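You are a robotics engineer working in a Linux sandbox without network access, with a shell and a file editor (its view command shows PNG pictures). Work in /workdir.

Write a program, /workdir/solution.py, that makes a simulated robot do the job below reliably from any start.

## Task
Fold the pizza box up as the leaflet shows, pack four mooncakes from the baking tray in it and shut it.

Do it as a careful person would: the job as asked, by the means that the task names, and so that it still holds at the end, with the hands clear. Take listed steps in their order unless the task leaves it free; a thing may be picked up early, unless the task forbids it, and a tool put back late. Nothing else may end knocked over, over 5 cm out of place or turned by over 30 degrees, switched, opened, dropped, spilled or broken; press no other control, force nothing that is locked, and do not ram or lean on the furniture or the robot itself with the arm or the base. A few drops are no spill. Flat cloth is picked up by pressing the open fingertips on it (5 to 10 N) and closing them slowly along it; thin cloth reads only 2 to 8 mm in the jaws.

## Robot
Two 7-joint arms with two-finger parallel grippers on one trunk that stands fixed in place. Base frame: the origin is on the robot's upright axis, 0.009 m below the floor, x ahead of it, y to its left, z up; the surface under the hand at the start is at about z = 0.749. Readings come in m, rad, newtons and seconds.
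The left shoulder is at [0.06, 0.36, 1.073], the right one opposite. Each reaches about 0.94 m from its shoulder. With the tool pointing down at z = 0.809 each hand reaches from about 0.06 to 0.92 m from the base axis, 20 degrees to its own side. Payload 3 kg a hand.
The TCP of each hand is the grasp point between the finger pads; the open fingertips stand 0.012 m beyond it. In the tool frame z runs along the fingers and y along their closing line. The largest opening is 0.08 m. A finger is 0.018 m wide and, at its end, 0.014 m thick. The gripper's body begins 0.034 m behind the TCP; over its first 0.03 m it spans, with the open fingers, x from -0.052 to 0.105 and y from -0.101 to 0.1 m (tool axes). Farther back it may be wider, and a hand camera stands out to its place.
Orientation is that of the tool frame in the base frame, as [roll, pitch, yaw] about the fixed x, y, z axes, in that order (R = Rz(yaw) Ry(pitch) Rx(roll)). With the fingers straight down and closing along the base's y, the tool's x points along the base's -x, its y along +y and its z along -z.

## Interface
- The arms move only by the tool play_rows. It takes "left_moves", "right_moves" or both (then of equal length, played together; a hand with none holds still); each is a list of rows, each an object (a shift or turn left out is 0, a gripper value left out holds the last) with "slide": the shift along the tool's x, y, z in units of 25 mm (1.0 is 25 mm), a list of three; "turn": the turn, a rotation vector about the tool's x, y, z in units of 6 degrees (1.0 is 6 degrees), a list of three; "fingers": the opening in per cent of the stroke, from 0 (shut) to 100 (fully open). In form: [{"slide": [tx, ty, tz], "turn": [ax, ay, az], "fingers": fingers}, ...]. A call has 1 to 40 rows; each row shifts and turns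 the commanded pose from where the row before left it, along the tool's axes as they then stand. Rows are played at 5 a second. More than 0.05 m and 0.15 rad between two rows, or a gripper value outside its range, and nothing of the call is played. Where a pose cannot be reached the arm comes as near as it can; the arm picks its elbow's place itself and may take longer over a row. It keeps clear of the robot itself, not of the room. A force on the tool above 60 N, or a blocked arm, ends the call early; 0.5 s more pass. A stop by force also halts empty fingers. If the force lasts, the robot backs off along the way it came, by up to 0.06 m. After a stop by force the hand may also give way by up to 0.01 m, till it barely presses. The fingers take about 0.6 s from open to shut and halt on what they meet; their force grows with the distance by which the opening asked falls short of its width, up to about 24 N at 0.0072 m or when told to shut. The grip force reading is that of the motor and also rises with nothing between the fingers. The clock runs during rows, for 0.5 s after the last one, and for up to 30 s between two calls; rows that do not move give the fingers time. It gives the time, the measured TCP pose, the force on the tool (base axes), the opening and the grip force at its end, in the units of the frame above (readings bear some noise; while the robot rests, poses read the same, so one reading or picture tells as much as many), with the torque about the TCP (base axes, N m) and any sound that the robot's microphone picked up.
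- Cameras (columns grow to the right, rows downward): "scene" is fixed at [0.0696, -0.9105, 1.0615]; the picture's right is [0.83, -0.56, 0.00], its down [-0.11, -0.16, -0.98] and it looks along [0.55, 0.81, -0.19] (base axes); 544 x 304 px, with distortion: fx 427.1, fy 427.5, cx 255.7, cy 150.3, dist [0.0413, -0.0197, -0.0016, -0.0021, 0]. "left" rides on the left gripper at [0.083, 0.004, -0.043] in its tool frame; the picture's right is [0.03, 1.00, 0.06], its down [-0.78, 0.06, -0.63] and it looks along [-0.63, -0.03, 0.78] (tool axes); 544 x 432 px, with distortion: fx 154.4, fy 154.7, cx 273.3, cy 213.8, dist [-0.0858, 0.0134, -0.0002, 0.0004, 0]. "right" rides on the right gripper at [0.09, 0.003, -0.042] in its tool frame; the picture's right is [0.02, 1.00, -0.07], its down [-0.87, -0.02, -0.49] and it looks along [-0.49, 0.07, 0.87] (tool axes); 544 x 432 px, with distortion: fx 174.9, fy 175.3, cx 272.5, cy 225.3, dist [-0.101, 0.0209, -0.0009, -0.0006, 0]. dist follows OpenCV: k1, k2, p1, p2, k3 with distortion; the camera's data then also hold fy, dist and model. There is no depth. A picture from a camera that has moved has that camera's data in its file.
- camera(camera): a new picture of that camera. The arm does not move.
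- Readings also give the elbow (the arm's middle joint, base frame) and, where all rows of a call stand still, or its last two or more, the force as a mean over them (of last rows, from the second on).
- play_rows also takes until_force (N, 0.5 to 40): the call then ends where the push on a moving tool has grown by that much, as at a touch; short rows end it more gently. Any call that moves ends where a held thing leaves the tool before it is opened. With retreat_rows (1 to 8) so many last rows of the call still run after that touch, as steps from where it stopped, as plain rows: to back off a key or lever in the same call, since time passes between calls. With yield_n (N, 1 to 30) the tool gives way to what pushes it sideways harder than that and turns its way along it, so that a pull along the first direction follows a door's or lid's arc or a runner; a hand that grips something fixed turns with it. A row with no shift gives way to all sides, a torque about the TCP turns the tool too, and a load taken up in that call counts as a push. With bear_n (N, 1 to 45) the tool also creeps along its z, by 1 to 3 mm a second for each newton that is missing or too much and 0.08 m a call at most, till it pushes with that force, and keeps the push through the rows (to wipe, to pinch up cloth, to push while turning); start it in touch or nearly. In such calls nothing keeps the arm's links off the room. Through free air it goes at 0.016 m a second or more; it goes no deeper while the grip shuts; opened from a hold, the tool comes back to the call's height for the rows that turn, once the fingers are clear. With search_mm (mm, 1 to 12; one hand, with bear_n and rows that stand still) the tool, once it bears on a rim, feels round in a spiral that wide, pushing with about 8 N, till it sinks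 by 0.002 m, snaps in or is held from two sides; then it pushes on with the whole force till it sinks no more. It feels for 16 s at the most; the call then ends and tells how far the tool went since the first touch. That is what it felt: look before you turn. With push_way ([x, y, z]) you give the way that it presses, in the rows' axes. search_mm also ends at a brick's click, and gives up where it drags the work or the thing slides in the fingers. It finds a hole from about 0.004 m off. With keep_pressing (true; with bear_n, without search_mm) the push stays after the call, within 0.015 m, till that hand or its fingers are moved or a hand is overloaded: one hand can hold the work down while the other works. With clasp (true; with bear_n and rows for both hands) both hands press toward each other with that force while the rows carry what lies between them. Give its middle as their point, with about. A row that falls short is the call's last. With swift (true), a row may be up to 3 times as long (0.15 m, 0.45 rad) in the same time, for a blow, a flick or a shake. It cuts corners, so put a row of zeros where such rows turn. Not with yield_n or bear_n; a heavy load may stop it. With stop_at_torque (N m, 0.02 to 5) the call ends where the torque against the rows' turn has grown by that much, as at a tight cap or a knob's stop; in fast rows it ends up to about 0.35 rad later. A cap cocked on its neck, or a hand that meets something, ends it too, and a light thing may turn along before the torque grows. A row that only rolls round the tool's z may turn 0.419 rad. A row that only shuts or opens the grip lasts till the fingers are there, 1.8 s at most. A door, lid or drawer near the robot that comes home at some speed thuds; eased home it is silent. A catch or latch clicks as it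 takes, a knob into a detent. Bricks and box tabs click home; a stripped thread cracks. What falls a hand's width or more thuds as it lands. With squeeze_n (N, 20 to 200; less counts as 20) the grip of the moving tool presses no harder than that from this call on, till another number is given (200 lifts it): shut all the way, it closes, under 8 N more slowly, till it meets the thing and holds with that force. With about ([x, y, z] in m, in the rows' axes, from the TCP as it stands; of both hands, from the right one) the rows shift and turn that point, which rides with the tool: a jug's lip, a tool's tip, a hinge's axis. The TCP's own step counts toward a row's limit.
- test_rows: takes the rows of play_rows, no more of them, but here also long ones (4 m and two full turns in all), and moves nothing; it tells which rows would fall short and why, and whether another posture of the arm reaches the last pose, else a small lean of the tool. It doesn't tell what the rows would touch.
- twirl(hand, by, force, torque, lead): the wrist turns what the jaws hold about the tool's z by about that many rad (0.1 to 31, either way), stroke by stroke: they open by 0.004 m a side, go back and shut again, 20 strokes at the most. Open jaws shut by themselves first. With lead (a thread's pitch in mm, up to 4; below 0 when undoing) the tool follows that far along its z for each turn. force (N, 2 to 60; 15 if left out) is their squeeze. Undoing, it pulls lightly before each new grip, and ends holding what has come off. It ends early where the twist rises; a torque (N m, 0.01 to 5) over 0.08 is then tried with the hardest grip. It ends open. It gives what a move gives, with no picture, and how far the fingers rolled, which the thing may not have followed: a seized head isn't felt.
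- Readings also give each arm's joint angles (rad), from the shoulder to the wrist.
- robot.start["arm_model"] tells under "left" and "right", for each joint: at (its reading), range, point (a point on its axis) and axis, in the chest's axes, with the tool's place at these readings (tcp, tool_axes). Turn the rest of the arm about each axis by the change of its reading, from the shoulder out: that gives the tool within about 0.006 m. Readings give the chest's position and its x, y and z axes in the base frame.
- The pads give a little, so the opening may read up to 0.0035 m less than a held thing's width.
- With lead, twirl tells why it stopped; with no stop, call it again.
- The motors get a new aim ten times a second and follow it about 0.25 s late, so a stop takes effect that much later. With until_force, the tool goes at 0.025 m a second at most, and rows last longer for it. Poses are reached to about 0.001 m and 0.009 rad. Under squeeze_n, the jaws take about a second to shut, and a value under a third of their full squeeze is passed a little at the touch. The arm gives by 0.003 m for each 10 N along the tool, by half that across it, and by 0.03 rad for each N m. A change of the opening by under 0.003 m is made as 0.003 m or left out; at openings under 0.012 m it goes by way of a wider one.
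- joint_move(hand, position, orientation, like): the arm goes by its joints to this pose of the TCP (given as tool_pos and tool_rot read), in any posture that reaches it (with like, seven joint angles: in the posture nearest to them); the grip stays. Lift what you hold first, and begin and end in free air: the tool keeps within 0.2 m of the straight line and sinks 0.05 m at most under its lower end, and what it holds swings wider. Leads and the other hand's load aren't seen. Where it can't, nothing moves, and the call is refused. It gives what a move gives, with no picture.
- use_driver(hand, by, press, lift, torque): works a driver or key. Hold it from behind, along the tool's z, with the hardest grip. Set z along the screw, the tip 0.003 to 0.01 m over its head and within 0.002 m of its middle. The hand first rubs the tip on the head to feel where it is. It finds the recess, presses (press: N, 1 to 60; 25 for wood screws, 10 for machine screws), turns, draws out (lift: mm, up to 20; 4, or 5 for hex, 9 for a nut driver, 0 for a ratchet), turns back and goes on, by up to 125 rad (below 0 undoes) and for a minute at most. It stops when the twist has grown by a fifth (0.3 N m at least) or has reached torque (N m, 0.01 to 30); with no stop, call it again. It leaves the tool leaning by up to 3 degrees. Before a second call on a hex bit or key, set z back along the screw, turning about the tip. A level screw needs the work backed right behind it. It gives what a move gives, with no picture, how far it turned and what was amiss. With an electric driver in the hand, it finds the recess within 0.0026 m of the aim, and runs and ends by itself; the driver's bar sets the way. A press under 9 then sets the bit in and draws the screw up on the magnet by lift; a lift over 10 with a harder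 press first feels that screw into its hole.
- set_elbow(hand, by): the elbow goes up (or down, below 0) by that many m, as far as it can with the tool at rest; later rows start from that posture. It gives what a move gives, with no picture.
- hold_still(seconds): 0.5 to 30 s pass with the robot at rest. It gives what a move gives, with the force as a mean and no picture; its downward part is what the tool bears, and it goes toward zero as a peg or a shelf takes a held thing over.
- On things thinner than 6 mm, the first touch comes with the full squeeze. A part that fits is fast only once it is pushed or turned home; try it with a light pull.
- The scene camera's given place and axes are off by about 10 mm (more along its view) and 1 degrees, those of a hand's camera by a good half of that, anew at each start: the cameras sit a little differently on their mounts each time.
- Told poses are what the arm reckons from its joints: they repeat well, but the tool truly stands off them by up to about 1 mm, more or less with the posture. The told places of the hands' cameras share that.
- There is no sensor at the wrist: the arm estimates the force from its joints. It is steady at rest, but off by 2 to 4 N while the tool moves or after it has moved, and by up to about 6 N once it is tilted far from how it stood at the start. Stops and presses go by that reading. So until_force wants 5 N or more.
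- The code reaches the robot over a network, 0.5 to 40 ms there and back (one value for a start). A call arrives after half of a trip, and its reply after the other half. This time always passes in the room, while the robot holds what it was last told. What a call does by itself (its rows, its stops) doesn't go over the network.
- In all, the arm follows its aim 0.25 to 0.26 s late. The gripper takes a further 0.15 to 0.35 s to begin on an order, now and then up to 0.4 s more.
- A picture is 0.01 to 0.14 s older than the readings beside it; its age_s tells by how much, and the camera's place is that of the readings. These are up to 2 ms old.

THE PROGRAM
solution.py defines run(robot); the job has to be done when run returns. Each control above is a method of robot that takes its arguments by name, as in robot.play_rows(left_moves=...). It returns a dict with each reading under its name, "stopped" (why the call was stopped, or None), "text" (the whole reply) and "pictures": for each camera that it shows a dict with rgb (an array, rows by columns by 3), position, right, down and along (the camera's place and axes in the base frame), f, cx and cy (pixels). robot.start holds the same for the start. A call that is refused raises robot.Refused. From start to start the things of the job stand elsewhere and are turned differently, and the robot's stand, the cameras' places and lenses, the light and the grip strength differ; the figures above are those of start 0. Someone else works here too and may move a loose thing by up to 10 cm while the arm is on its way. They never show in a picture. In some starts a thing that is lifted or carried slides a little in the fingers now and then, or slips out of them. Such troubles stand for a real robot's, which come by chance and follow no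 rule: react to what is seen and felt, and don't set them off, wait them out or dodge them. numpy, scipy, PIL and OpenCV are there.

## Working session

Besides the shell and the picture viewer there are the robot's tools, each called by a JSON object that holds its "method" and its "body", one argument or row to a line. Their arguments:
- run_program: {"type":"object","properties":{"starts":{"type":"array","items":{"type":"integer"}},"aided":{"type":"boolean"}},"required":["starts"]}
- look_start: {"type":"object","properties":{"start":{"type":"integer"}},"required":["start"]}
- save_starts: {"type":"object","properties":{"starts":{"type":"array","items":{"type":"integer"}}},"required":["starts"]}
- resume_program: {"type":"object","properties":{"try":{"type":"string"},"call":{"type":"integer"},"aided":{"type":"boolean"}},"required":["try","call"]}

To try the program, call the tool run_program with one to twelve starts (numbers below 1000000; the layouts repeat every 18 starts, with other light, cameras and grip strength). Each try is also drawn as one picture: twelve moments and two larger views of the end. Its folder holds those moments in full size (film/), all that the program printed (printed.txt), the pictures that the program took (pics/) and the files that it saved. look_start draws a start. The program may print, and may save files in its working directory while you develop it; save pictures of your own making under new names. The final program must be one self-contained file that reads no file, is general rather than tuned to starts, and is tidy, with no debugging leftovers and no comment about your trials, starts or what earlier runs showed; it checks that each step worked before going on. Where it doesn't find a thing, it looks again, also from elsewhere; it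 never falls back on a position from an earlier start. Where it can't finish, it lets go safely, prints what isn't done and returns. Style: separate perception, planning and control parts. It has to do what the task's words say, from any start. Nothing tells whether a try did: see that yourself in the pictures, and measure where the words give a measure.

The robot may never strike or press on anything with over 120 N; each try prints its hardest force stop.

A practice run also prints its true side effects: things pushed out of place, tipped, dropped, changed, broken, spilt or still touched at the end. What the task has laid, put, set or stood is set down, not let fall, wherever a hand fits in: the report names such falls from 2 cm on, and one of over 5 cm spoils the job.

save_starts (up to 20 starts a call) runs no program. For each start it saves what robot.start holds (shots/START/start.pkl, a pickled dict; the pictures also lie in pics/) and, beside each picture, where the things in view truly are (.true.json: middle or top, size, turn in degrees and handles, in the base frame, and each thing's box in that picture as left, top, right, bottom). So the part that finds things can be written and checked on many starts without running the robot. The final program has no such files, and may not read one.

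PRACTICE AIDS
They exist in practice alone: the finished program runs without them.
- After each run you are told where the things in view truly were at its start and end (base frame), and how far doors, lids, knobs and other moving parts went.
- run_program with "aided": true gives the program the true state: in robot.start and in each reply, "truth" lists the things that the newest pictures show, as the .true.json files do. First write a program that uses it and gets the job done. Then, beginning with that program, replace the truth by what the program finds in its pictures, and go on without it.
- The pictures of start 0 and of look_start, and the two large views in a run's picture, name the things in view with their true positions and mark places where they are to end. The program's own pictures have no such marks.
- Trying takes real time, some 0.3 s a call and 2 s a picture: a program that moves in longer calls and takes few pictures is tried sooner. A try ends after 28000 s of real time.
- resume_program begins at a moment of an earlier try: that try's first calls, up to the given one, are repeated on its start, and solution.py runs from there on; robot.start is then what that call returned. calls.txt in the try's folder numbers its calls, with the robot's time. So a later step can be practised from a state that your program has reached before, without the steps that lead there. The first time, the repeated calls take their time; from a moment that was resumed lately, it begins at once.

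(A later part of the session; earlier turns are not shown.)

```bash
cd /workdir && ./lg 091 6 7 140
```

```text
== 6 lock the inner wall 128 [ 513.3 -282.1 -102.8]
130 l -81,10,14 e 0.8,0.8,0.7 F 1,-0,3 w20 #1,-0,1 LS89 RS88 LFE90 RFE90 FW89 WT65 IW104
131 l -81,10,14 e 1.2,0.7,0.1 F 2,0,2 w17 #1,-0,1 LS89 RS88 LFE90 RFE90 FW89 WT66 IW105
132 l -81,10,14 e 0.8,0.7,0.1 F 2,1,1 w21.1/0.8 #1,-0,1 LS89 RS88 LFE90 RFE90 FW89 WT65 IW103
133 l -82,10,14 e 0.2,0.1,0.1 F -0,-0,3 w10.4/2.6 #1,-0,1 y1 LS89 RS88 LFE90 RFE90 FW90 WT64 IW114
134 l -82,10,14 e 1.6,-0.2,3.3 F 1,-1,6 w10.2/2.0 #1,-0,1 y1 LS89 RS88 LFE90 RFE90 FW90 WT64 IW114
135 l -82,10,10 e 1.3,0.3,2.5 F 2,-0,6 w10.2/1.9 #1,-0,1 y1 LS89 RS88 LFE90 RFE90 FW90 WT65 IW114
136 l -82,11,7 e 1.3,0.9,3.1 F 1,0,5 w10.0/1.3 #1,-0,1 y1 LS89 RS88 LFE90 RFE90 FW90 WT65 IW114
137 l -82,11,7 e 1.4,0.9,5.9 F -0,-1,10 w10.1/2.4 #1,-0,1 y1 LS89 RS88 LFE90 RFE90 FW90 WT66 IW112
138 l -82,11,7 e 1.6,1.0,9.6 F -3,-5,18 w10.6/2.9 #1,-0,1 y1 LS89 RS88 LFE90 RFE90 FW90 WT69 IW109
139 l -83,11,13 e 0.4,1.0,-0.2 F -1,1,1 w10.3/2.2 #1,-0,5 t2 LS90 RS88 LFE90 RFE90 FW90 WT66 IW112
140 l -81,11,15 e 1.8,1.0,1.9 F 3,2,-1 w20.8/1.3 #-0,1,1 LS89 RS88 LFE90 RFE90 FW89 WT60 IW108
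141 l -81,11,15 e 1.6,1.5,2.1 F 3,1,-0 w17.3/1.3 #-0,1,1 LS89 RS88 LFE90 RFE90 FW89 WT59 IW110
142 l -82,11,15 e 0.8,1.0,1.5 F 2,3,1 w21.7/1.5 #-0,1,1 LS89 RS88 LFE90 RFE90 FW89 WT59 IW108
143 l -83,11,14 e -0.2,0.7,1.2 F -3,-0,2 w9.2/5.4 #-0,1,1 LS89 RS88 LFE90 RFE90 FW90 WT60 IW119
144 l -83,11,14 e 0.4,0.7,3.9 F -2,-1,4 w9.2/5.5 #-0,1,1 LS89 RS88 LFE90 RFE90 FW90 WT60 IW119
145 l -83,11,14 e 0.4,0.7,6.9 F -4,-3,10 w9.2/4.6 #-0,1,1 LS89 RS88 LFE90 RFE90 FW90 WT60 IW119
146 l -83,11,13 e 0.4,1.4,8.5 F -6,-4,13 w9.2/4.7 #1,1,1 LS89 RS88 LFE90 RFE90 FW90 WT61 IW118
147 l -83,12,11 e 0.6,2.0,9.5 F -5,-3,14 w9.2/5.0 #1,1,1 LS89 RS88 LFE90 RFE90 FW90 WT62 IW118
148 l -83,13,8 e 0.4,2.6,10.2 F -4,1,14 w9.3/5.1 #1,1,1 LS89 RS88 LFE90 RFE90 FW90 WT63 IW117
149 l -82,10,12 e 0.6,0.3,-1.0 F 1,4,1 w9.3/6.1 #1,-1,4 y1 t2 LS89 RS88 LFE90 RFE90 FW90 WT63 IW117
150 l -81,11,15 e 1.6,0.9,2.0 F 2,3,-0 w20.9/1.2 #-0,-0,1 LS89 RS88 LFE90 RFE90 FW89 WT57 IW110
151 l -82,11,15 e 1.4,1.0,2.0 F 2,2,-0 w17.3/1.9 #-0,1,2 LS89 RS88 LFE90 RFE90 FW90 WT57 IW113
152 l -82,11,15 e 0.9,1.3,1.6 F 1,3,2 w22 #-1,0,1 LS89 RS88 LFE90 RFE90 FW89 WT57 IW110
153 l -83,11,15 e 0.1,1.0,1.3 F 0,2,1 w9.0/15.9 #-0,1,1 LS89 RS88 LFE90 RFE90 FW90 WT59 IW120
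154 l -83,11,14 e 0.5,1.0,4.1 F -1,0,4 w9.0/15.6 #1,1,1 LS89 RS88 LFE90 RFE90 FW90 WT59 IW120
155 l -83,11,14 e 0.5,1.0,7.0 F -3,-3,10 w9.0/16.3 #1,1,1 LS89 RS88 LFE90 RFE90 FW90 WT60 IW120
156 l -83,11,14 e 0.6,1.0,10.0 F -5,-5,15 w9.0/15.3 #1,1,1 LS89 RS88 LFE90 RFE90 FW90 WT60 IW120
157 l -83,11,14 e 0.6,1.1,13.0 F -7,-8,21 w9.0/15.9 #1,1,1 LS89 RS88 LFE90 RFE90 FW90 WT60 IW119
158 l -83,11,14 e 0.8,1.3,16.8 F -10,-12,28 w9.1/15.9 #1,1,1 LS89 RS88 LFE90 RFE90 FW90 WT61 IW119
159 l -83,11,14 e 0.3,1.3,1.0 F 1,2,1 w9.1/16.0 #1,1,1 LS89 RS88 LFE90 RFE90 FW90 WT61 IW119
```

```bash
cd /workdir && ls && cat tmp/extra.py && wc -l src/*.py && cat src/steps.py
```

```text
dev0.py
devlib.py
dry.py
ed.py
kin.py
lg
lk
mk.py
old
pics
q
runs
shots
solution.py
src
start0
tmp
def lock_front(work):
    a=work.arms; a.wait(0.5); a.aim[LEFT]=a.pose(LEFT)
    def astride(x, z, lean=0.0): return tool((x, 10, z), -90, lean, 180)
    for gap in (9.0,8.0,7.0):
        work.grip(LEFT,20.0); a.grip_softly(LEFT,gap); a.holding[LEFT]=False
        for z in (10,7,4,1,-3): work.go(LEFT,[astride(-83.5,z)],15)
        work.go(LEFT,[front_hold()],15)
        if work.clicks(): break
  326 src/control.py
   84 src/dev.py
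   97 src/geometry.py
  148 src/job.py
  141 src/model.py
  276 src/perception.py
  321 src/planning.py
  447 src/steps.py
 1840 total
# ---------------------------------------------------------------------------
# Planning: the steps of the leaflet
# ---------------------------------------------------------------------------

QUARTERS = (0.25, 0.5, 0.75, 1.0)


def on_arc(angle, along):
    """Outward distance from the crease, and height, of the point `along` a raised panel's outer face."""
    return along * cos(angle) + SKIN * sin(angle), SKIN + along * sin(angle) - SKIN * cos(angle)


def about(point, motion):
    return shift(*point) @ motion @ inverse(shift(*point))


def side_hold(angle=90.0, z=0.0):
    """The right hand's grip on the far side."""
    return shift(z=z) @ about((0, HALF_WIDTH, SKIN), turn("x", angle - 90)) @ tool((53, HALF_WIDTH, 16), 0, 20, 0)


def tipped(angle):
    """The box tipped forward over its front edge."""
    return about((-88, 0, 0), turn("y", -angle))


def front_hold(angle=0.0, z=0.0):
    """The left hand's grip on the front wall."""
    return shift(z=z) @ tipped(angle) @ tool((-83, 10, 13), -90)


def lid_frame(back, lid, tip=0.0):
    """Frame at the middle of the lid's crease, with x along the lid and z to its inner side."""
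    return tipped(tip) @ shift(HALF_LENGTH, 0, SKIN) @ turn("y", -back) @ shift(WALL) @ turn("y", -lid)


def slide_blank(work, side, bearings, route):
    """Sets the shut hands into two opposite notches of the flat blank and takes it along a route."""
    def nested(z, play):
        for edges, bearing in zip(NOTCHES, bearings):
            pose = tool((0, 0, z), bearing)
            corners, normals = np.moveaxis(np.multiply(edges, (1.0, side)), 1, 0)
            off = play + np.abs(normals @ pose[:2, :2]) @ (9.0, 14.0)
            yield shift(*np.linalg.solve(normals, dot(corners, normals) + off)) @ pose

    def both(z, play, speed):
        work.together(*([pose] for pose in nested(z, play)), speed)

    for hand, pose in zip(HANDS, nested(110, 2.5)):
        work.reach(hand, pose, 0.0)
    work.look(HANDS)
    both(7, 2.5, 100)
    for hand in HANDS:
        work.feel_table(hand)
    both(1.4, 2.5, 30)
    both(1.4, 0.0, 15)
    work.carry(route)
    both(4, 2.5, 15)
    both(130, 2.5, 150)
    work.look(HANDS)


def plan_slide(kinematics, scene, box, goal):
    """Arguments of slide_blank that bring the blank to the frame `goal`, or as far as there is room."""
    start, z = place_of(box.frame), goal[2, 3]
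    way = place_of(goal) - start
    bends = places_round(0.0, (50.0, 50.0, 0.3 * way[2]), (1, 1, 1))
    bends, parts = np.tile(bends, (3, 1)), np.repeat((1.0, 0.6, 0.3), len(bends))
    route = [frames_at(start + parts[:, None] * share * (way + 2 * (1 - share) * bends), z)
             for share in np.linspace(0.1, 1.0, 10)]
    options = []
    for side, *bearings in itertools.product((FAR, NEAR), (-130.0, -90.0, -50.0), (-130.0, -90.0, -50.0)):
        trial = Rehearsal(kinematics, scene, frames_at(start + 0 * bends, z), box)
        cost = (trial.cost(slide_blank, side, bearings, route) + 0.6 * np.sqrt(1.0 - parts)
                + 0.001 * np.abs(np.add(bearings, 90.0)).sum() + 0.0002 * np.abs(bends).sum(axis=1)
                + 0.005 * max(side * way[2], 0.0))
        options.append((cost.min(), side, bearings, [frames[cost.argmin()] for frames in route]))
    return min(options, key=lambda option: option[0])[1:]


def crease_sides(work):
    """Holds the far side down and levers the rest up, so that a finger gets under the near side."""
    def press(z):
        return tool((10, 108, z), 90, 8, 90, tip=(8, 0, 12))

    def lever(angle, along):
        out, z = on_arc(angle, along)
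        return tool((-10, HALF_WIDTH - out, z), 180, min(1.2 * angle, 50), -90, tip=(0, 14, 12))

    def scoop(out, z):
        return tool((-50, HALF_WIDTH - out, z), 180, 35, -90, tip=(0, -30, 12))

    def held(tilt, angle):
        y, z = HALF_WIDTH * (1 - 2 * cos(tilt)), SKIN + 2 * HALF_WIDTH * sin(tilt)
        return tool((-50, y - 28 * cos(angle), z + 28 * sin(angle)), 180, 90 - angle, -90, tip=(0, 0, 0)) @ turn("y", -10)

    work.reach(LEFT, tool((-150, -20, 190), 180), FULL_OPENING)
    work.reach(RIGHT, tool((170, 70, 170), 90), FULL_OPENING, 40.0)
    work.look(HANDS)
    work.go(RIGHT, [shift(150) @ press(100), press(20)])
    work.go(LEFT, [shift(-100, 0, 100) @ lever(0, 220), shift(z=7) @ lever(0, 220)], opening=0.0)
    work.feel_table(LEFT)
    work.go(RIGHT, [press(-9)], 40)
    work.go(LEFT, [lever(0, along) for along in (220, 205)], 20)
    work.go(LEFT, [lever(angle, 205) for angle in np.arange(1.5, 45.1, 1.5)], 60)
    work.wait(3.0)
    work.go(LEFT, [lever(angle, 205) for angle in range(42, 16, -3)] + [lever(17, 225)], 60)
    work.go(LEFT, [scoop(232, 60), scoop(222, 9)], 100, opening=60.0)
    work.go(LEFT, [scoop(203, 9), scoop(199, 22), scoop(189, 52), held(20, 55)], 50)
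    work.pinch(LEFT, "near side")
    work.go(RIGHT, [press(10), press(70)], 60)
    work.go(LEFT, [held(tilt, 65 - tilt / 2) for tilt in (15, 10, 4)], 60)
    work.go(LEFT, [held(1, 65)], 12)
    work.expect({"near side": 63.0, "far side": 18.0})


def raise_sides(work):
    """Stands the far side up and takes hold of it, then bends the near side over until it stays up."""
    def scoop(y, z):
        return tool((50, y, z), 0, tip=(0, -30, 12))

    def push(out, z):
        return tool((-20, -HALF_WIDTH - out, z), 180, 10, 180, tip=(0, 14, 12))

    work.reach(RIGHT, scoop(125, 100), 60.0, 40.0)
    work.look([RIGHT], {"far side": 8.0, "near side": 4.0})
    start = work.box.angles["far side"]
    work.require(start > 5.0, "the far side has not been creased")
    path = [(140.0, 60.0), (140.0, max(2.0, WALL * sin(start) - 9))]
    path += [(HALF_WIDTH + on_arc(angle, WALL - 2.5 * cos(angle))[0], max(2.0, WALL * sin(angle) - 9))
             for angle in np.linspace(start, 80.0, 9)]
    work.go(RIGHT, [scoop(*point) for point in path[:2]], 100)
    work.go(RIGHT, [scoop(*point) for point in path[2:]], 50)
    work.grip(RIGHT, 24.0)
    work.go(RIGHT, [side_hold(z=23), side_hold()], 60)
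    work.pinch(RIGHT, "far side")
    work.grip(LEFT, 50.0)
    work.go(RIGHT, [side_hold(z=-2)], 40)
    work.by(LEFT, (0, -25, 8), 100)
    work.by(LEFT, (0, -10, 35), 100)
    work.go(LEFT, [push(58, 65), push(54, 12)], opening=0.0)
    work.go(LEFT, [push(40, 16), push(23, 32)] + [push(*on_arc(angle, 37)) for angle in (90, 110, 125, 135, 146)], 60)
    work.wait(6.0)
    work.go(LEFT, [push(*on_arc(angle, 37)) for angle in (135, 120, 100)] + [push(30, 35)], 80)
    work.expect({"near side": 84.0, "far side": 90.0})


def fold_front_ears(work):
    def finger(side, wall, angle, lean):
        up = np.array([0.0, side * cos(wall), sin(wall)])
        inward = np.array([0.0, -side * sin(wall), cos(wall)])
        along = np.array([-cos(angle), 0.0, 0.0]) + sin(angle) * inward
        facing = np.array([sin(angle), cos(angle) * inward[1], 0.0])
        facing /= np.linalg.norm(facing)
        spot = np.array([-EAR_ROOT, side * HALF_WIDTH, SKIN - 4.0]) + 22.0 * up + 38.0 * along
        return tool(spot - facing * (SKIN + np.abs(facing) @ (9.0, 14.0, 0.0)), 180, lean, 180)

    work.go(LEFT, [tool((-60, -135, 90), 180, 10, 180), tool((-150, -50, 130), 180, 10, 180)], opening=FULL_OPENING)
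    work.look([LEFT], {"near side": 10.0, "near front ear": 10.0, "near back ear": 10.0})
    work.require(work.box.angles["near side"] > 60.0, "the near side does not stay up")
    for side, wall, lean, y in ((NEAR, min(work.box.angles["near side"], 78.0), 10, -130), (FAR, 90.0, 15, 110)):
        work.go(LEFT, [tool((-120, y, z), 180, lean, 180) for z in (80, 24)], opening=0.0)
        work.go(LEFT, [finger(side, wall, angle, lean) for angle in range(min(5, 10 * side), 141, 15)], 60)
        work.wait(2.0)
        work.go(LEFT, [finger(side, wall, angle, lean) for angle in (120, 100, 80, 60)], 100)
        work.by(LEFT, (0, 0, 60))
    work.expect({"near front ear": 76.0, "far front ear": 76.0})


def raise_front(work):
    """Lifts the box by its far side to get a finger under the front wall's end, and bends that wall up."""
    def lifted(height):
        return shift(z=height) @ about((0, HALF_WIDTH, 0), turn("x", np.degrees(np.arcsin(0.45 * height / HALF_WIDTH))))

    def scoop(x, z):
        return lifted(47) @ tool((x, 40, z), -90, 35, 180, tip=(0, 20, 12))

    def held(front, inner):
        angles, lengths = np.array([front, (front + inner) / 2, inner]), (WALL, WALL_TOP, 41.0)
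        point = (-HALF_LENGTH - cos(angles) @ lengths, 40, SKIN + sin(angles) @ lengths)
        return tool(point, -90, 90 - inner, 180, tip=(0, 0, 0))

    work.go(LEFT, [tool((-190, 60, 130), 180, 15, 180)])
    work.go(RIGHT, [side_hold(80, 10), side_hold(68, 47)], 60)
    work.reach(LEFT, scoop(-205, 70), 40.0)
    work.go(LEFT, [scoop(-205, -14)])
    work.go(LEFT, [scoop(-180, -14), scoop(-178, 0), scoop(-175, 12), lifted(47) @ held(7, 55)], 40)
    work.pinch(LEFT, "front wall")
    work.together([lifted(47 - 47 * t) @ held(7 + 33 * t, 55 + 7 * t) for t in QUARTERS],
                  [side_hold(68, 47 - 49 * t) for t in QUARTERS], 40)
    work.go(LEFT, [held(40 + 50 * t, 62 + 30 * t) for t in QUARTERS], 40)
    work.go(RIGHT, [side_hold(z=-2)], 40)
    work.go(LEFT, [held(90 - 45 * t, 90 - 30 * t) for t in QUARTERS], 60)
    work.grip(LEFT, 44.0)
    work.go(LEFT, [held(45, 60) @ shift(z=-60)], 100)
    work.expect({"front": 41.0, "top": 5.0, "inner": 8.0, "near side": 74.0, "near front ear": 70.0, "far front ear": 85.0})


def lock_front(work):
    """Rolls the inner wall over the ears, squeezes it flat and presses its tabs home with the palm."""
    def knuckle(x, z, lean=35.0):
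        return tool((x - HALF_LENGTH, 10, z + SKIN), -90, lean, 180, tip=(0, -36, 12))

    def astride(x, z, lean=0.0):
        return tool((x, 10, z), -90, lean, 180)

    def press_home():
        work.grip(LEFT, 16.0)
        for opening, depth in ((9.7, -4.0), (15.0, -10.0)):
            work.grip(LEFT, opening)
            work.go(LEFT, [astride(-83.5, depth)], 15)
        work.grip(LEFT, 0.0)
        work.wait(3.0)
        work.grip(LEFT, 16.0)
        work.go(LEFT, [front_hold()], 20)
        work.pinch(LEFT, "front wall", (7.0, 26.0))

    work.go(LEFT, [knuckle(-98, 99)], 100, opening=44.0)
    work.look([LEFT], {"front": 10.0, "top": 6.0, "inner": 4.0, "near side": 8.0})
    work.require(work.box.angles["front"] > 25.0, "the front wall does not stay up")
    work.go(LEFT, [knuckle(-98, 99), knuckle(-88, 58)], 100)
    work.go(LEFT, [knuckle(-92 * cos(angle), 92 * sin(angle)) for angle in (45, 60, 75, 90)], 60)
    work.go(LEFT, [knuckle(along * sin(angle) - SKIN * cos(angle), WALL + along * cos(angle) + SKIN * sin(angle), lean)
                   for angle, along, lean in ((20, 45, 30), (45, 47, 20), (65, 48, 8), (78, 49, 0))], 30)
    work.go(LEFT, [astride(-69, 56), astride(-69, 38), astride(-72, 32), astride(-75, 23)], 15)
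    work.go(LEFT, [astride(-75, 22)], 20, opening=28.0)
    work.go(LEFT, [astride(-77, 14), astride(-82, 13)], 15)
    work.pinch(LEFT, "front wall", (7.0, 26.0))
    for _ in range(5):
        if work.opening[LEFT] < 12.5:
            press_home()
            if work.clicks() >= 2:
                break
        work.go(LEFT, [astride(-82, 14 + 0.3 * max(lean, 0), lean) for lean in (0, 5, 9, 0, -4, 0)], 20, spin=8.0)
        work.pinch(LEFT, "front wall", (7.0, 26.0))
    work.require(work.clicks() >= 2 and work.opening[LEFT] < 12.5, "the tabs did not click home")
    work.go(LEFT, [front_hold(z=-2)], 20)
    work.expect({"front": 90.0, "top": 81.0, "inner": 99.0, "near side": 90.0, "near front ear": 90.0, "far front ear": 90.0})
    work.grip(RIGHT, 30.0)
    work.by(RIGHT, (10, 0, 55))


def fold_back_ear(work, side):
    """Turns a back ear in with one finger, then squeezes it against its side so that it stays square."""
    def finger(angle, z=28.0):
        off = SKIN + 9 * abs(sin(angle)) + 7 * abs(cos(angle))
        point = (EAR_ROOT + 32 * cos(angle) + off * sin(angle), side * (HALF_WIDTH - 32 * sin(angle) + off * cos(angle)), z)
        return about(point, turn("x", min(side, 0) * (90 - angle) / 9)) @ tool(point, 0, 25, 0, tip=(0, side * 27, 12))

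    def astride(x, opening, z=28.0):
        return tool((x, side * (HALF_WIDTH + SKIN - opening / 2), z), 0, 25, 0)

    work.reach(RIGHT, tool((170, 30, 120), 0, 20, 0), FULL_OPENING)
    work.look([RIGHT], {SIDE_NAME[side] + " back ear": 10.0})
    start = min(work.box.angles[SIDE_NAME[side] + " back ear"], 0.0) - 15.0
    work.go(RIGHT, [finger(start, 65), finger(start)], opening=40.0)
    work.go(RIGHT, [finger(angle) for angle in range(-15, 91, 15)] + [astride(60, 32)], 80)
    work.go(RIGHT, [astride(60, 17)], 15, opening=17.0)
    work.wait(1.5)
    work.go(RIGHT, [astride(60, 32)], 15, opening=40.0)
    work.go(RIGHT, [astride(95, 32), astride(95, 32, 65)], 100)
    work.expect({SIDE_NAME[side] + " back ear": 88.0})


def wing_hold(side, angle, slant=5.0, back=0.0):
    """The right hand on a wing's free corner, in the lid's frame."""
    return (shift(134 + back, side * LID_HALF_WIDTH) @ turn("x", side * angle) @ shift(y=side * 27)
            @ turn("x", side * (slant - 90)) @ tool((0, 0, 0), 0, 50, 0, tip=(0, 0, 0)))


def bend_held_wing(work, side, lid):
    work.go(RIGHT, [lid @ wing_hold(side, angle) for angle in (45, 60, 75, 90, 100)], 60)
    work.go(RIGHT, [lid @ wing_hold(side, angle, 0) for angle in (90, 70, 50)], 60)
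    work.grip(RIGHT, 60.0)
    work.go(RIGHT, [lid @ wing_hold(side, 50, 0, 70), shift(z=20) @ lid @ wing_hold(side, 90, 0, 100)], 120)
    work.expect({SIDE_NAME[side] + " wing": 51.0})


def crease_back(work):
    """Tips the box forward to get hold of the far wing, stands the back wall up by it, and bends that wing in."""
    hanging = lid_frame(-2, -1, 25)
    work.reach(RIGHT, tool((370, 40, 240), 0, 25, 0), 70.0)
    work.go(LEFT, [front_hold(5, 4), front_hold(12, 4), front_hold(25)], 60)
    work.go(RIGHT, [hanging @ wing_hold(FAR, 0, 45, 60)])
    work.go(RIGHT, [hanging @ wing_hold(FAR, 0, 45)], 60)
    work.pinch(RIGHT, "far wing")
    work.together([front_hold(25 - 25 * t, -2 * t) for t in QUARTERS],
                  [lid_frame(45 * t, 0, 25 - 25 * t) @ wing_hold(FAR, 35) for t in QUARTERS], 60)
    work.go(RIGHT, [lid_frame(back, 5) @ wing_hold(FAR, 62 - 0.6 * back) for back in (55, 65, 75, 85, 90)], 60)
    work.wait(1.0)
    work.go(RIGHT, [lid_frame(back, 3) @ wing_hold(FAR, 62 - 0.6 * back) for back in (80, 70, 60, 45)], 60)
    bend_held_wing(work, FAR, lid_frame(40, 2))
    work.expect({"back": 31.0})


def look_at_lid(work, spread):
    work.reach(RIGHT, tool((390, 50, 260), 0, 20, 0), FULL_OPENING)
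    work.look([RIGHT], {"back": 10.0, "lid": 4.0, **spread})
    return work.box.angles["back"], work.box.angles["lid"]


def crease_near_wing(work):
    lid = lid_frame(*look_at_lid(work, {"far wing": 15.0}))
    work.require(work.box.angles["back"] > 14.0, "the back wall does not stay up")
    work.go(RIGHT, [lid @ wing_hold(NEAR, 90, 0, 110), lid @ wing_hold(NEAR, 0, 45, 70)], opening=70.0)
    work.go(RIGHT, [lid @ wing_hold(NEAR, 0, 45)], 60)
    work.pinch(RIGHT, "near wing")
    bend_held_wing(work, NEAR, lid)


def crease_flap(work):
    def held(angle, slant, back=0.0):
        return shift(LID_LENGTH) @ turn("y", -angle) @ tool((26, 0, 0), -90, 90 - slant, 0, tip=(0, 0, back))

    back, hinge = look_at_lid(work, {"far wing": 8.0, "near wing": 15.0})
    lid = lid_frame(back, hinge)
    work.go(RIGHT, [lid @ held(0, 25, 90), lid @ held(0, 25, 45)], opening=60.0)
    work.go(RIGHT, [lid @ held(0, 25)], 60)
    work.pinch(RIGHT, "flap")
    work.go(RIGHT, [lid_frame(back - 12 * t, hinge) @ held(20 + 85 * t, 5) for t in (0,) + QUARTERS], 60)
    work.go(RIGHT, [lid_frame(back - 12 * t, hinge) @ held(52 + 53 * t, 5 * t) for t in (0.5, 0)], 60)
    work.grip(RIGHT, 50.0)
    work.go(RIGHT, [lid @ held(52, 0, 70)], 100)
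    work.expect({"flap": 52.0})


def lay_lid_down(work):
    back, _ = look_at_lid(work, {"flap": 15.0})
    work.reach(RIGHT, lid_frame(back + 25, 0) @ tool((115, 0, SKIN), 0, 20, 0), 0.0)
    work.go(RIGHT, [lid_frame(angle, 0) @ tool((120, 0, SKIN), 0, angle / 2, 0) for angle in np.linspace(back, 0, 4)], 100)
    work.wait(5.0)
    work.by(RIGHT, (0, 0, 110))
    work.expect({"back": 1.0, "lid": 0.0})


def square_wing(work, side, angle=164.0):
    """With one finger on the lid, swings the other against a wing and holds it folded over to `angle`."""
    def compass(out, z, sink=5.0):
        lean = np.degrees(np.arcsin((z - CARD) / 94.0))
        span = 94.0 * cos(lean)
        swing = np.degrees(np.arctan2(9.0, span) + np.arcsin((LID_HALF_WIDTH + out - 28.0) / np.hypot(span, 9.0)))
        return tool((LID_ROOT + 30, side * 28, CARD - sink), side * (swing - 90), lean + 0.3 * max(sink, 0.0),
                    180 + side * swing, tip=(0, side * 54, 12))

    over = [(18, 27), (5, 31), on_arc(105, 31), on_arc(120, 31), on_arc(135, 32), on_arc(150, 33), on_arc(angle, 33)]
    work.reach(RIGHT, compass(36, 17, -110), FULL_OPENING)
    work.look([RIGHT], {"back": 4.0, "far wing": 8.0, "near wing": 8.0})
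    work.go(RIGHT, [compass(36, 17, -5)], 100)
    work.go(RIGHT, [compass(36, 17)], 30)
    work.go(RIGHT, [compass(*point) for point in [(29, 20)] + over], 40, spin=20.0)
    work.wait(8.0)
    work.go(RIGHT, [compass(*point) for point in over[-2::-1]], 60, spin=30.0)
    work.go(RIGHT, [compass(18, 27, -100)], 100)
    work.expect({SIDE_NAME[side] + " wing": 93.0})
    work.look([RIGHT], {"back": 4.0, "far wing": 8.0, "near wing": 8.0})


def behind_lid(back, lid, along, lean, camera=0.0, tip=0.0, gap=0.0, corner=0.0):
    """The right hand with a fingertip's edge against the lid's outer face; it rolls about a point of that edge."""
    return tool(apply(lid_frame(back, lid, tip), (along, 0, -SKIN - gap)), camera, lean, 0, tip=(-9, corner, 12))


def raise_lid(work):
    """Tips the box forward to get the fingers under the lid, and stands the back wall up for good."""
    under = behind_lid(-3, 0, 140, 75, tip=25, gap=12)
    work.go(RIGHT, [tool((300, 0, 150), 0, 20, 0)], opening=0.0)
    work.reach(RIGHT, shift(130, 0, 10) @ under)
    work.go(LEFT, [front_hold(5, 3), front_hold(15, 3), front_hold(25)], 60)
    work.go(RIGHT, [shift(60, 0, 10) @ under, under], 80)
    work.together([front_hold(25 - 25 * t, -2 * t) for t in QUARTERS],
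                  [behind_lid(50 * t, 0, 140, 75 - 15 * t, tip=25 - 25 * t) for t in QUARTERS], 60)
    work.go(RIGHT, [behind_lid(back, lid, 140, 60) for back, lid in ((60, 1), (70, 2), (80, 3), (90, 8))], 80)
    work.wait(6.0)
    work.go(RIGHT, [behind_lid(back, 0, 140, 65) for back in (80, 70, 60, 50, 40, 30)], 80)
    work.by(RIGHT, (100, 0, 40))
    work.expect({"back": 40.0, "lid": 0.0})
    work.require(look_at_lid(work, {})[0] > 25.0, "the back wall does not stay up")


CAKE_GRIP = 9.5
SLOTS = ((30.0, 30.0), (30.0, -30.0), (-30.0, 30.0), (-30.0, -30.0))


def slot_bearing(slot):
    """Bearing with which the fingers pass between the cakes beside a slot."""
    return 180.0 + 45.0 * np.sign(slot[0] * slot[1])


def cake_hold(slot, z):
    return tool((*slot, z), slot_bearing(slot))


def look_inside(work):
    work.reach(LEFT, tool((10, 0, 150), 180), FULL_OPENING)
    return work.look([LEFT], {"back": 6.0})


def visit_slots(work):
    look_inside(work)
    for slot in SLOTS:
        work.reach(LEFT, cake_hold(slot, CARD + CAKE_GRIP), 56.0)


def choose_grip(arm, scene, cakes):
    """The left hand's pose on the cake where arm and fingers have most room."""
    poses = np.array([tool(foot + (0.0, 0.0, CAKE_GRIP), bearing) for foot in cakes.feet for bearing in range(40, 231, 10)])
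    joints, miss = arm.solve(poses, SWIVEL[LEFT])
    middles, radii = arm.balls(joints)
    others = np.abs(apply(inverse(poses), cakes.feet)[..., :2])
    gaps = np.linalg.norm((np.abs(others - (0.0, cakes.radius + 12.5)) - (9.0, 8.0)).clip(0), axis=2) - cakes.radius
    gaps[others.max(axis=2) < 1.0] = np.inf
    rooms = np.array([(arm.margin(joints) - miss) / 16.0, (scene.clearance(middles) - radii).min(axis=1) / 25.0,
                      gaps.min(axis=1) / 12.0])
    return poses[(((1.0 - rooms).clip(0) ** 2).sum(axis=0) + 0.0005 * np.abs(yaw_of(poses) % 360 - 160)).argmin()]


def shut_lid(work):
    """The left hand stops the box and tucks the flap in while the right one brings the lid down."""
    def stop(x, z, lean=65.0):
        return tool((x, 0, z), 0, lean, 180, tip=(9, 0, 12))

    def span(lid, x=0.0, z=40.0):
        slope = 90.0 - lid
        lean = slope + np.degrees(np.arcsin((SKIN + (WALL + SKIN - z) * cos(slope) - SKIN * sin(slope)) / FULL_OPENING))
        return tool((HALF_LENGTH + SKIN + x, -9, z), -90, lean, 0, tip=(0, -40, 12))

    def on_flap(angle):
        x, _, z = apply(lid_frame(90, 70) @ shift(LID_LENGTH) @ turn("y", -angle), (26, 0, -SKIN))
        return stop(x, z, 55)

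    work.reach(LEFT, stop(-110, 120), 70.0)
    back = look_at_lid(work, {})[0] - 9.0
    work.go(LEFT, [stop(-100, 46)])
    work.go(LEFT, [stop(-88, 46)], 30)
    work.go(RIGHT, [behind_lid(back, 0, along, 63, corner=54) for along in (250, 145)])
    work.go(RIGHT, [behind_lid(*stage, corner=54) for stage in (
        (50, 0, 145, 63), (55, 0, 145, 65, -30), (60, 0, 145, 67, -60), (65, 0, 145, 70, -90), (77, 1, 140, 70, -90),
        (88, 4, 120, 70, -90), (90, 10, 102, 66, -90), (90, 20, 92, 60, -90), (90, 28, 88, 56, -90))], 80)
    work.go(RIGHT, [span(36, 8, 45), span(45, 3), span(55), span(62), span(70)], 60)
    work.go(LEFT, [stop(-118, 46), stop(-115, 85, 55), stop(-100, 98, 55)], 60)
    work.go(LEFT, [on_flap(angle) for angle in (60, 80, 100, 112)], 30)
    work.together([stop(-72, 70, 55)], [span(79.5)], 20)
    work.go(LEFT, [stop(-100, 75, 55)], 30)
    work.go(RIGHT, [span(85), span(92)], 30)
    work.wait(8.0)
    work.go(RIGHT, [span(86), span(84, 8), span(84, 10, 100)], 30)
    work.expect({"back": 88.0, "lid": 93.0, "flap": 86.0, "near wing": 92.0, "far wing": 92.0})
```

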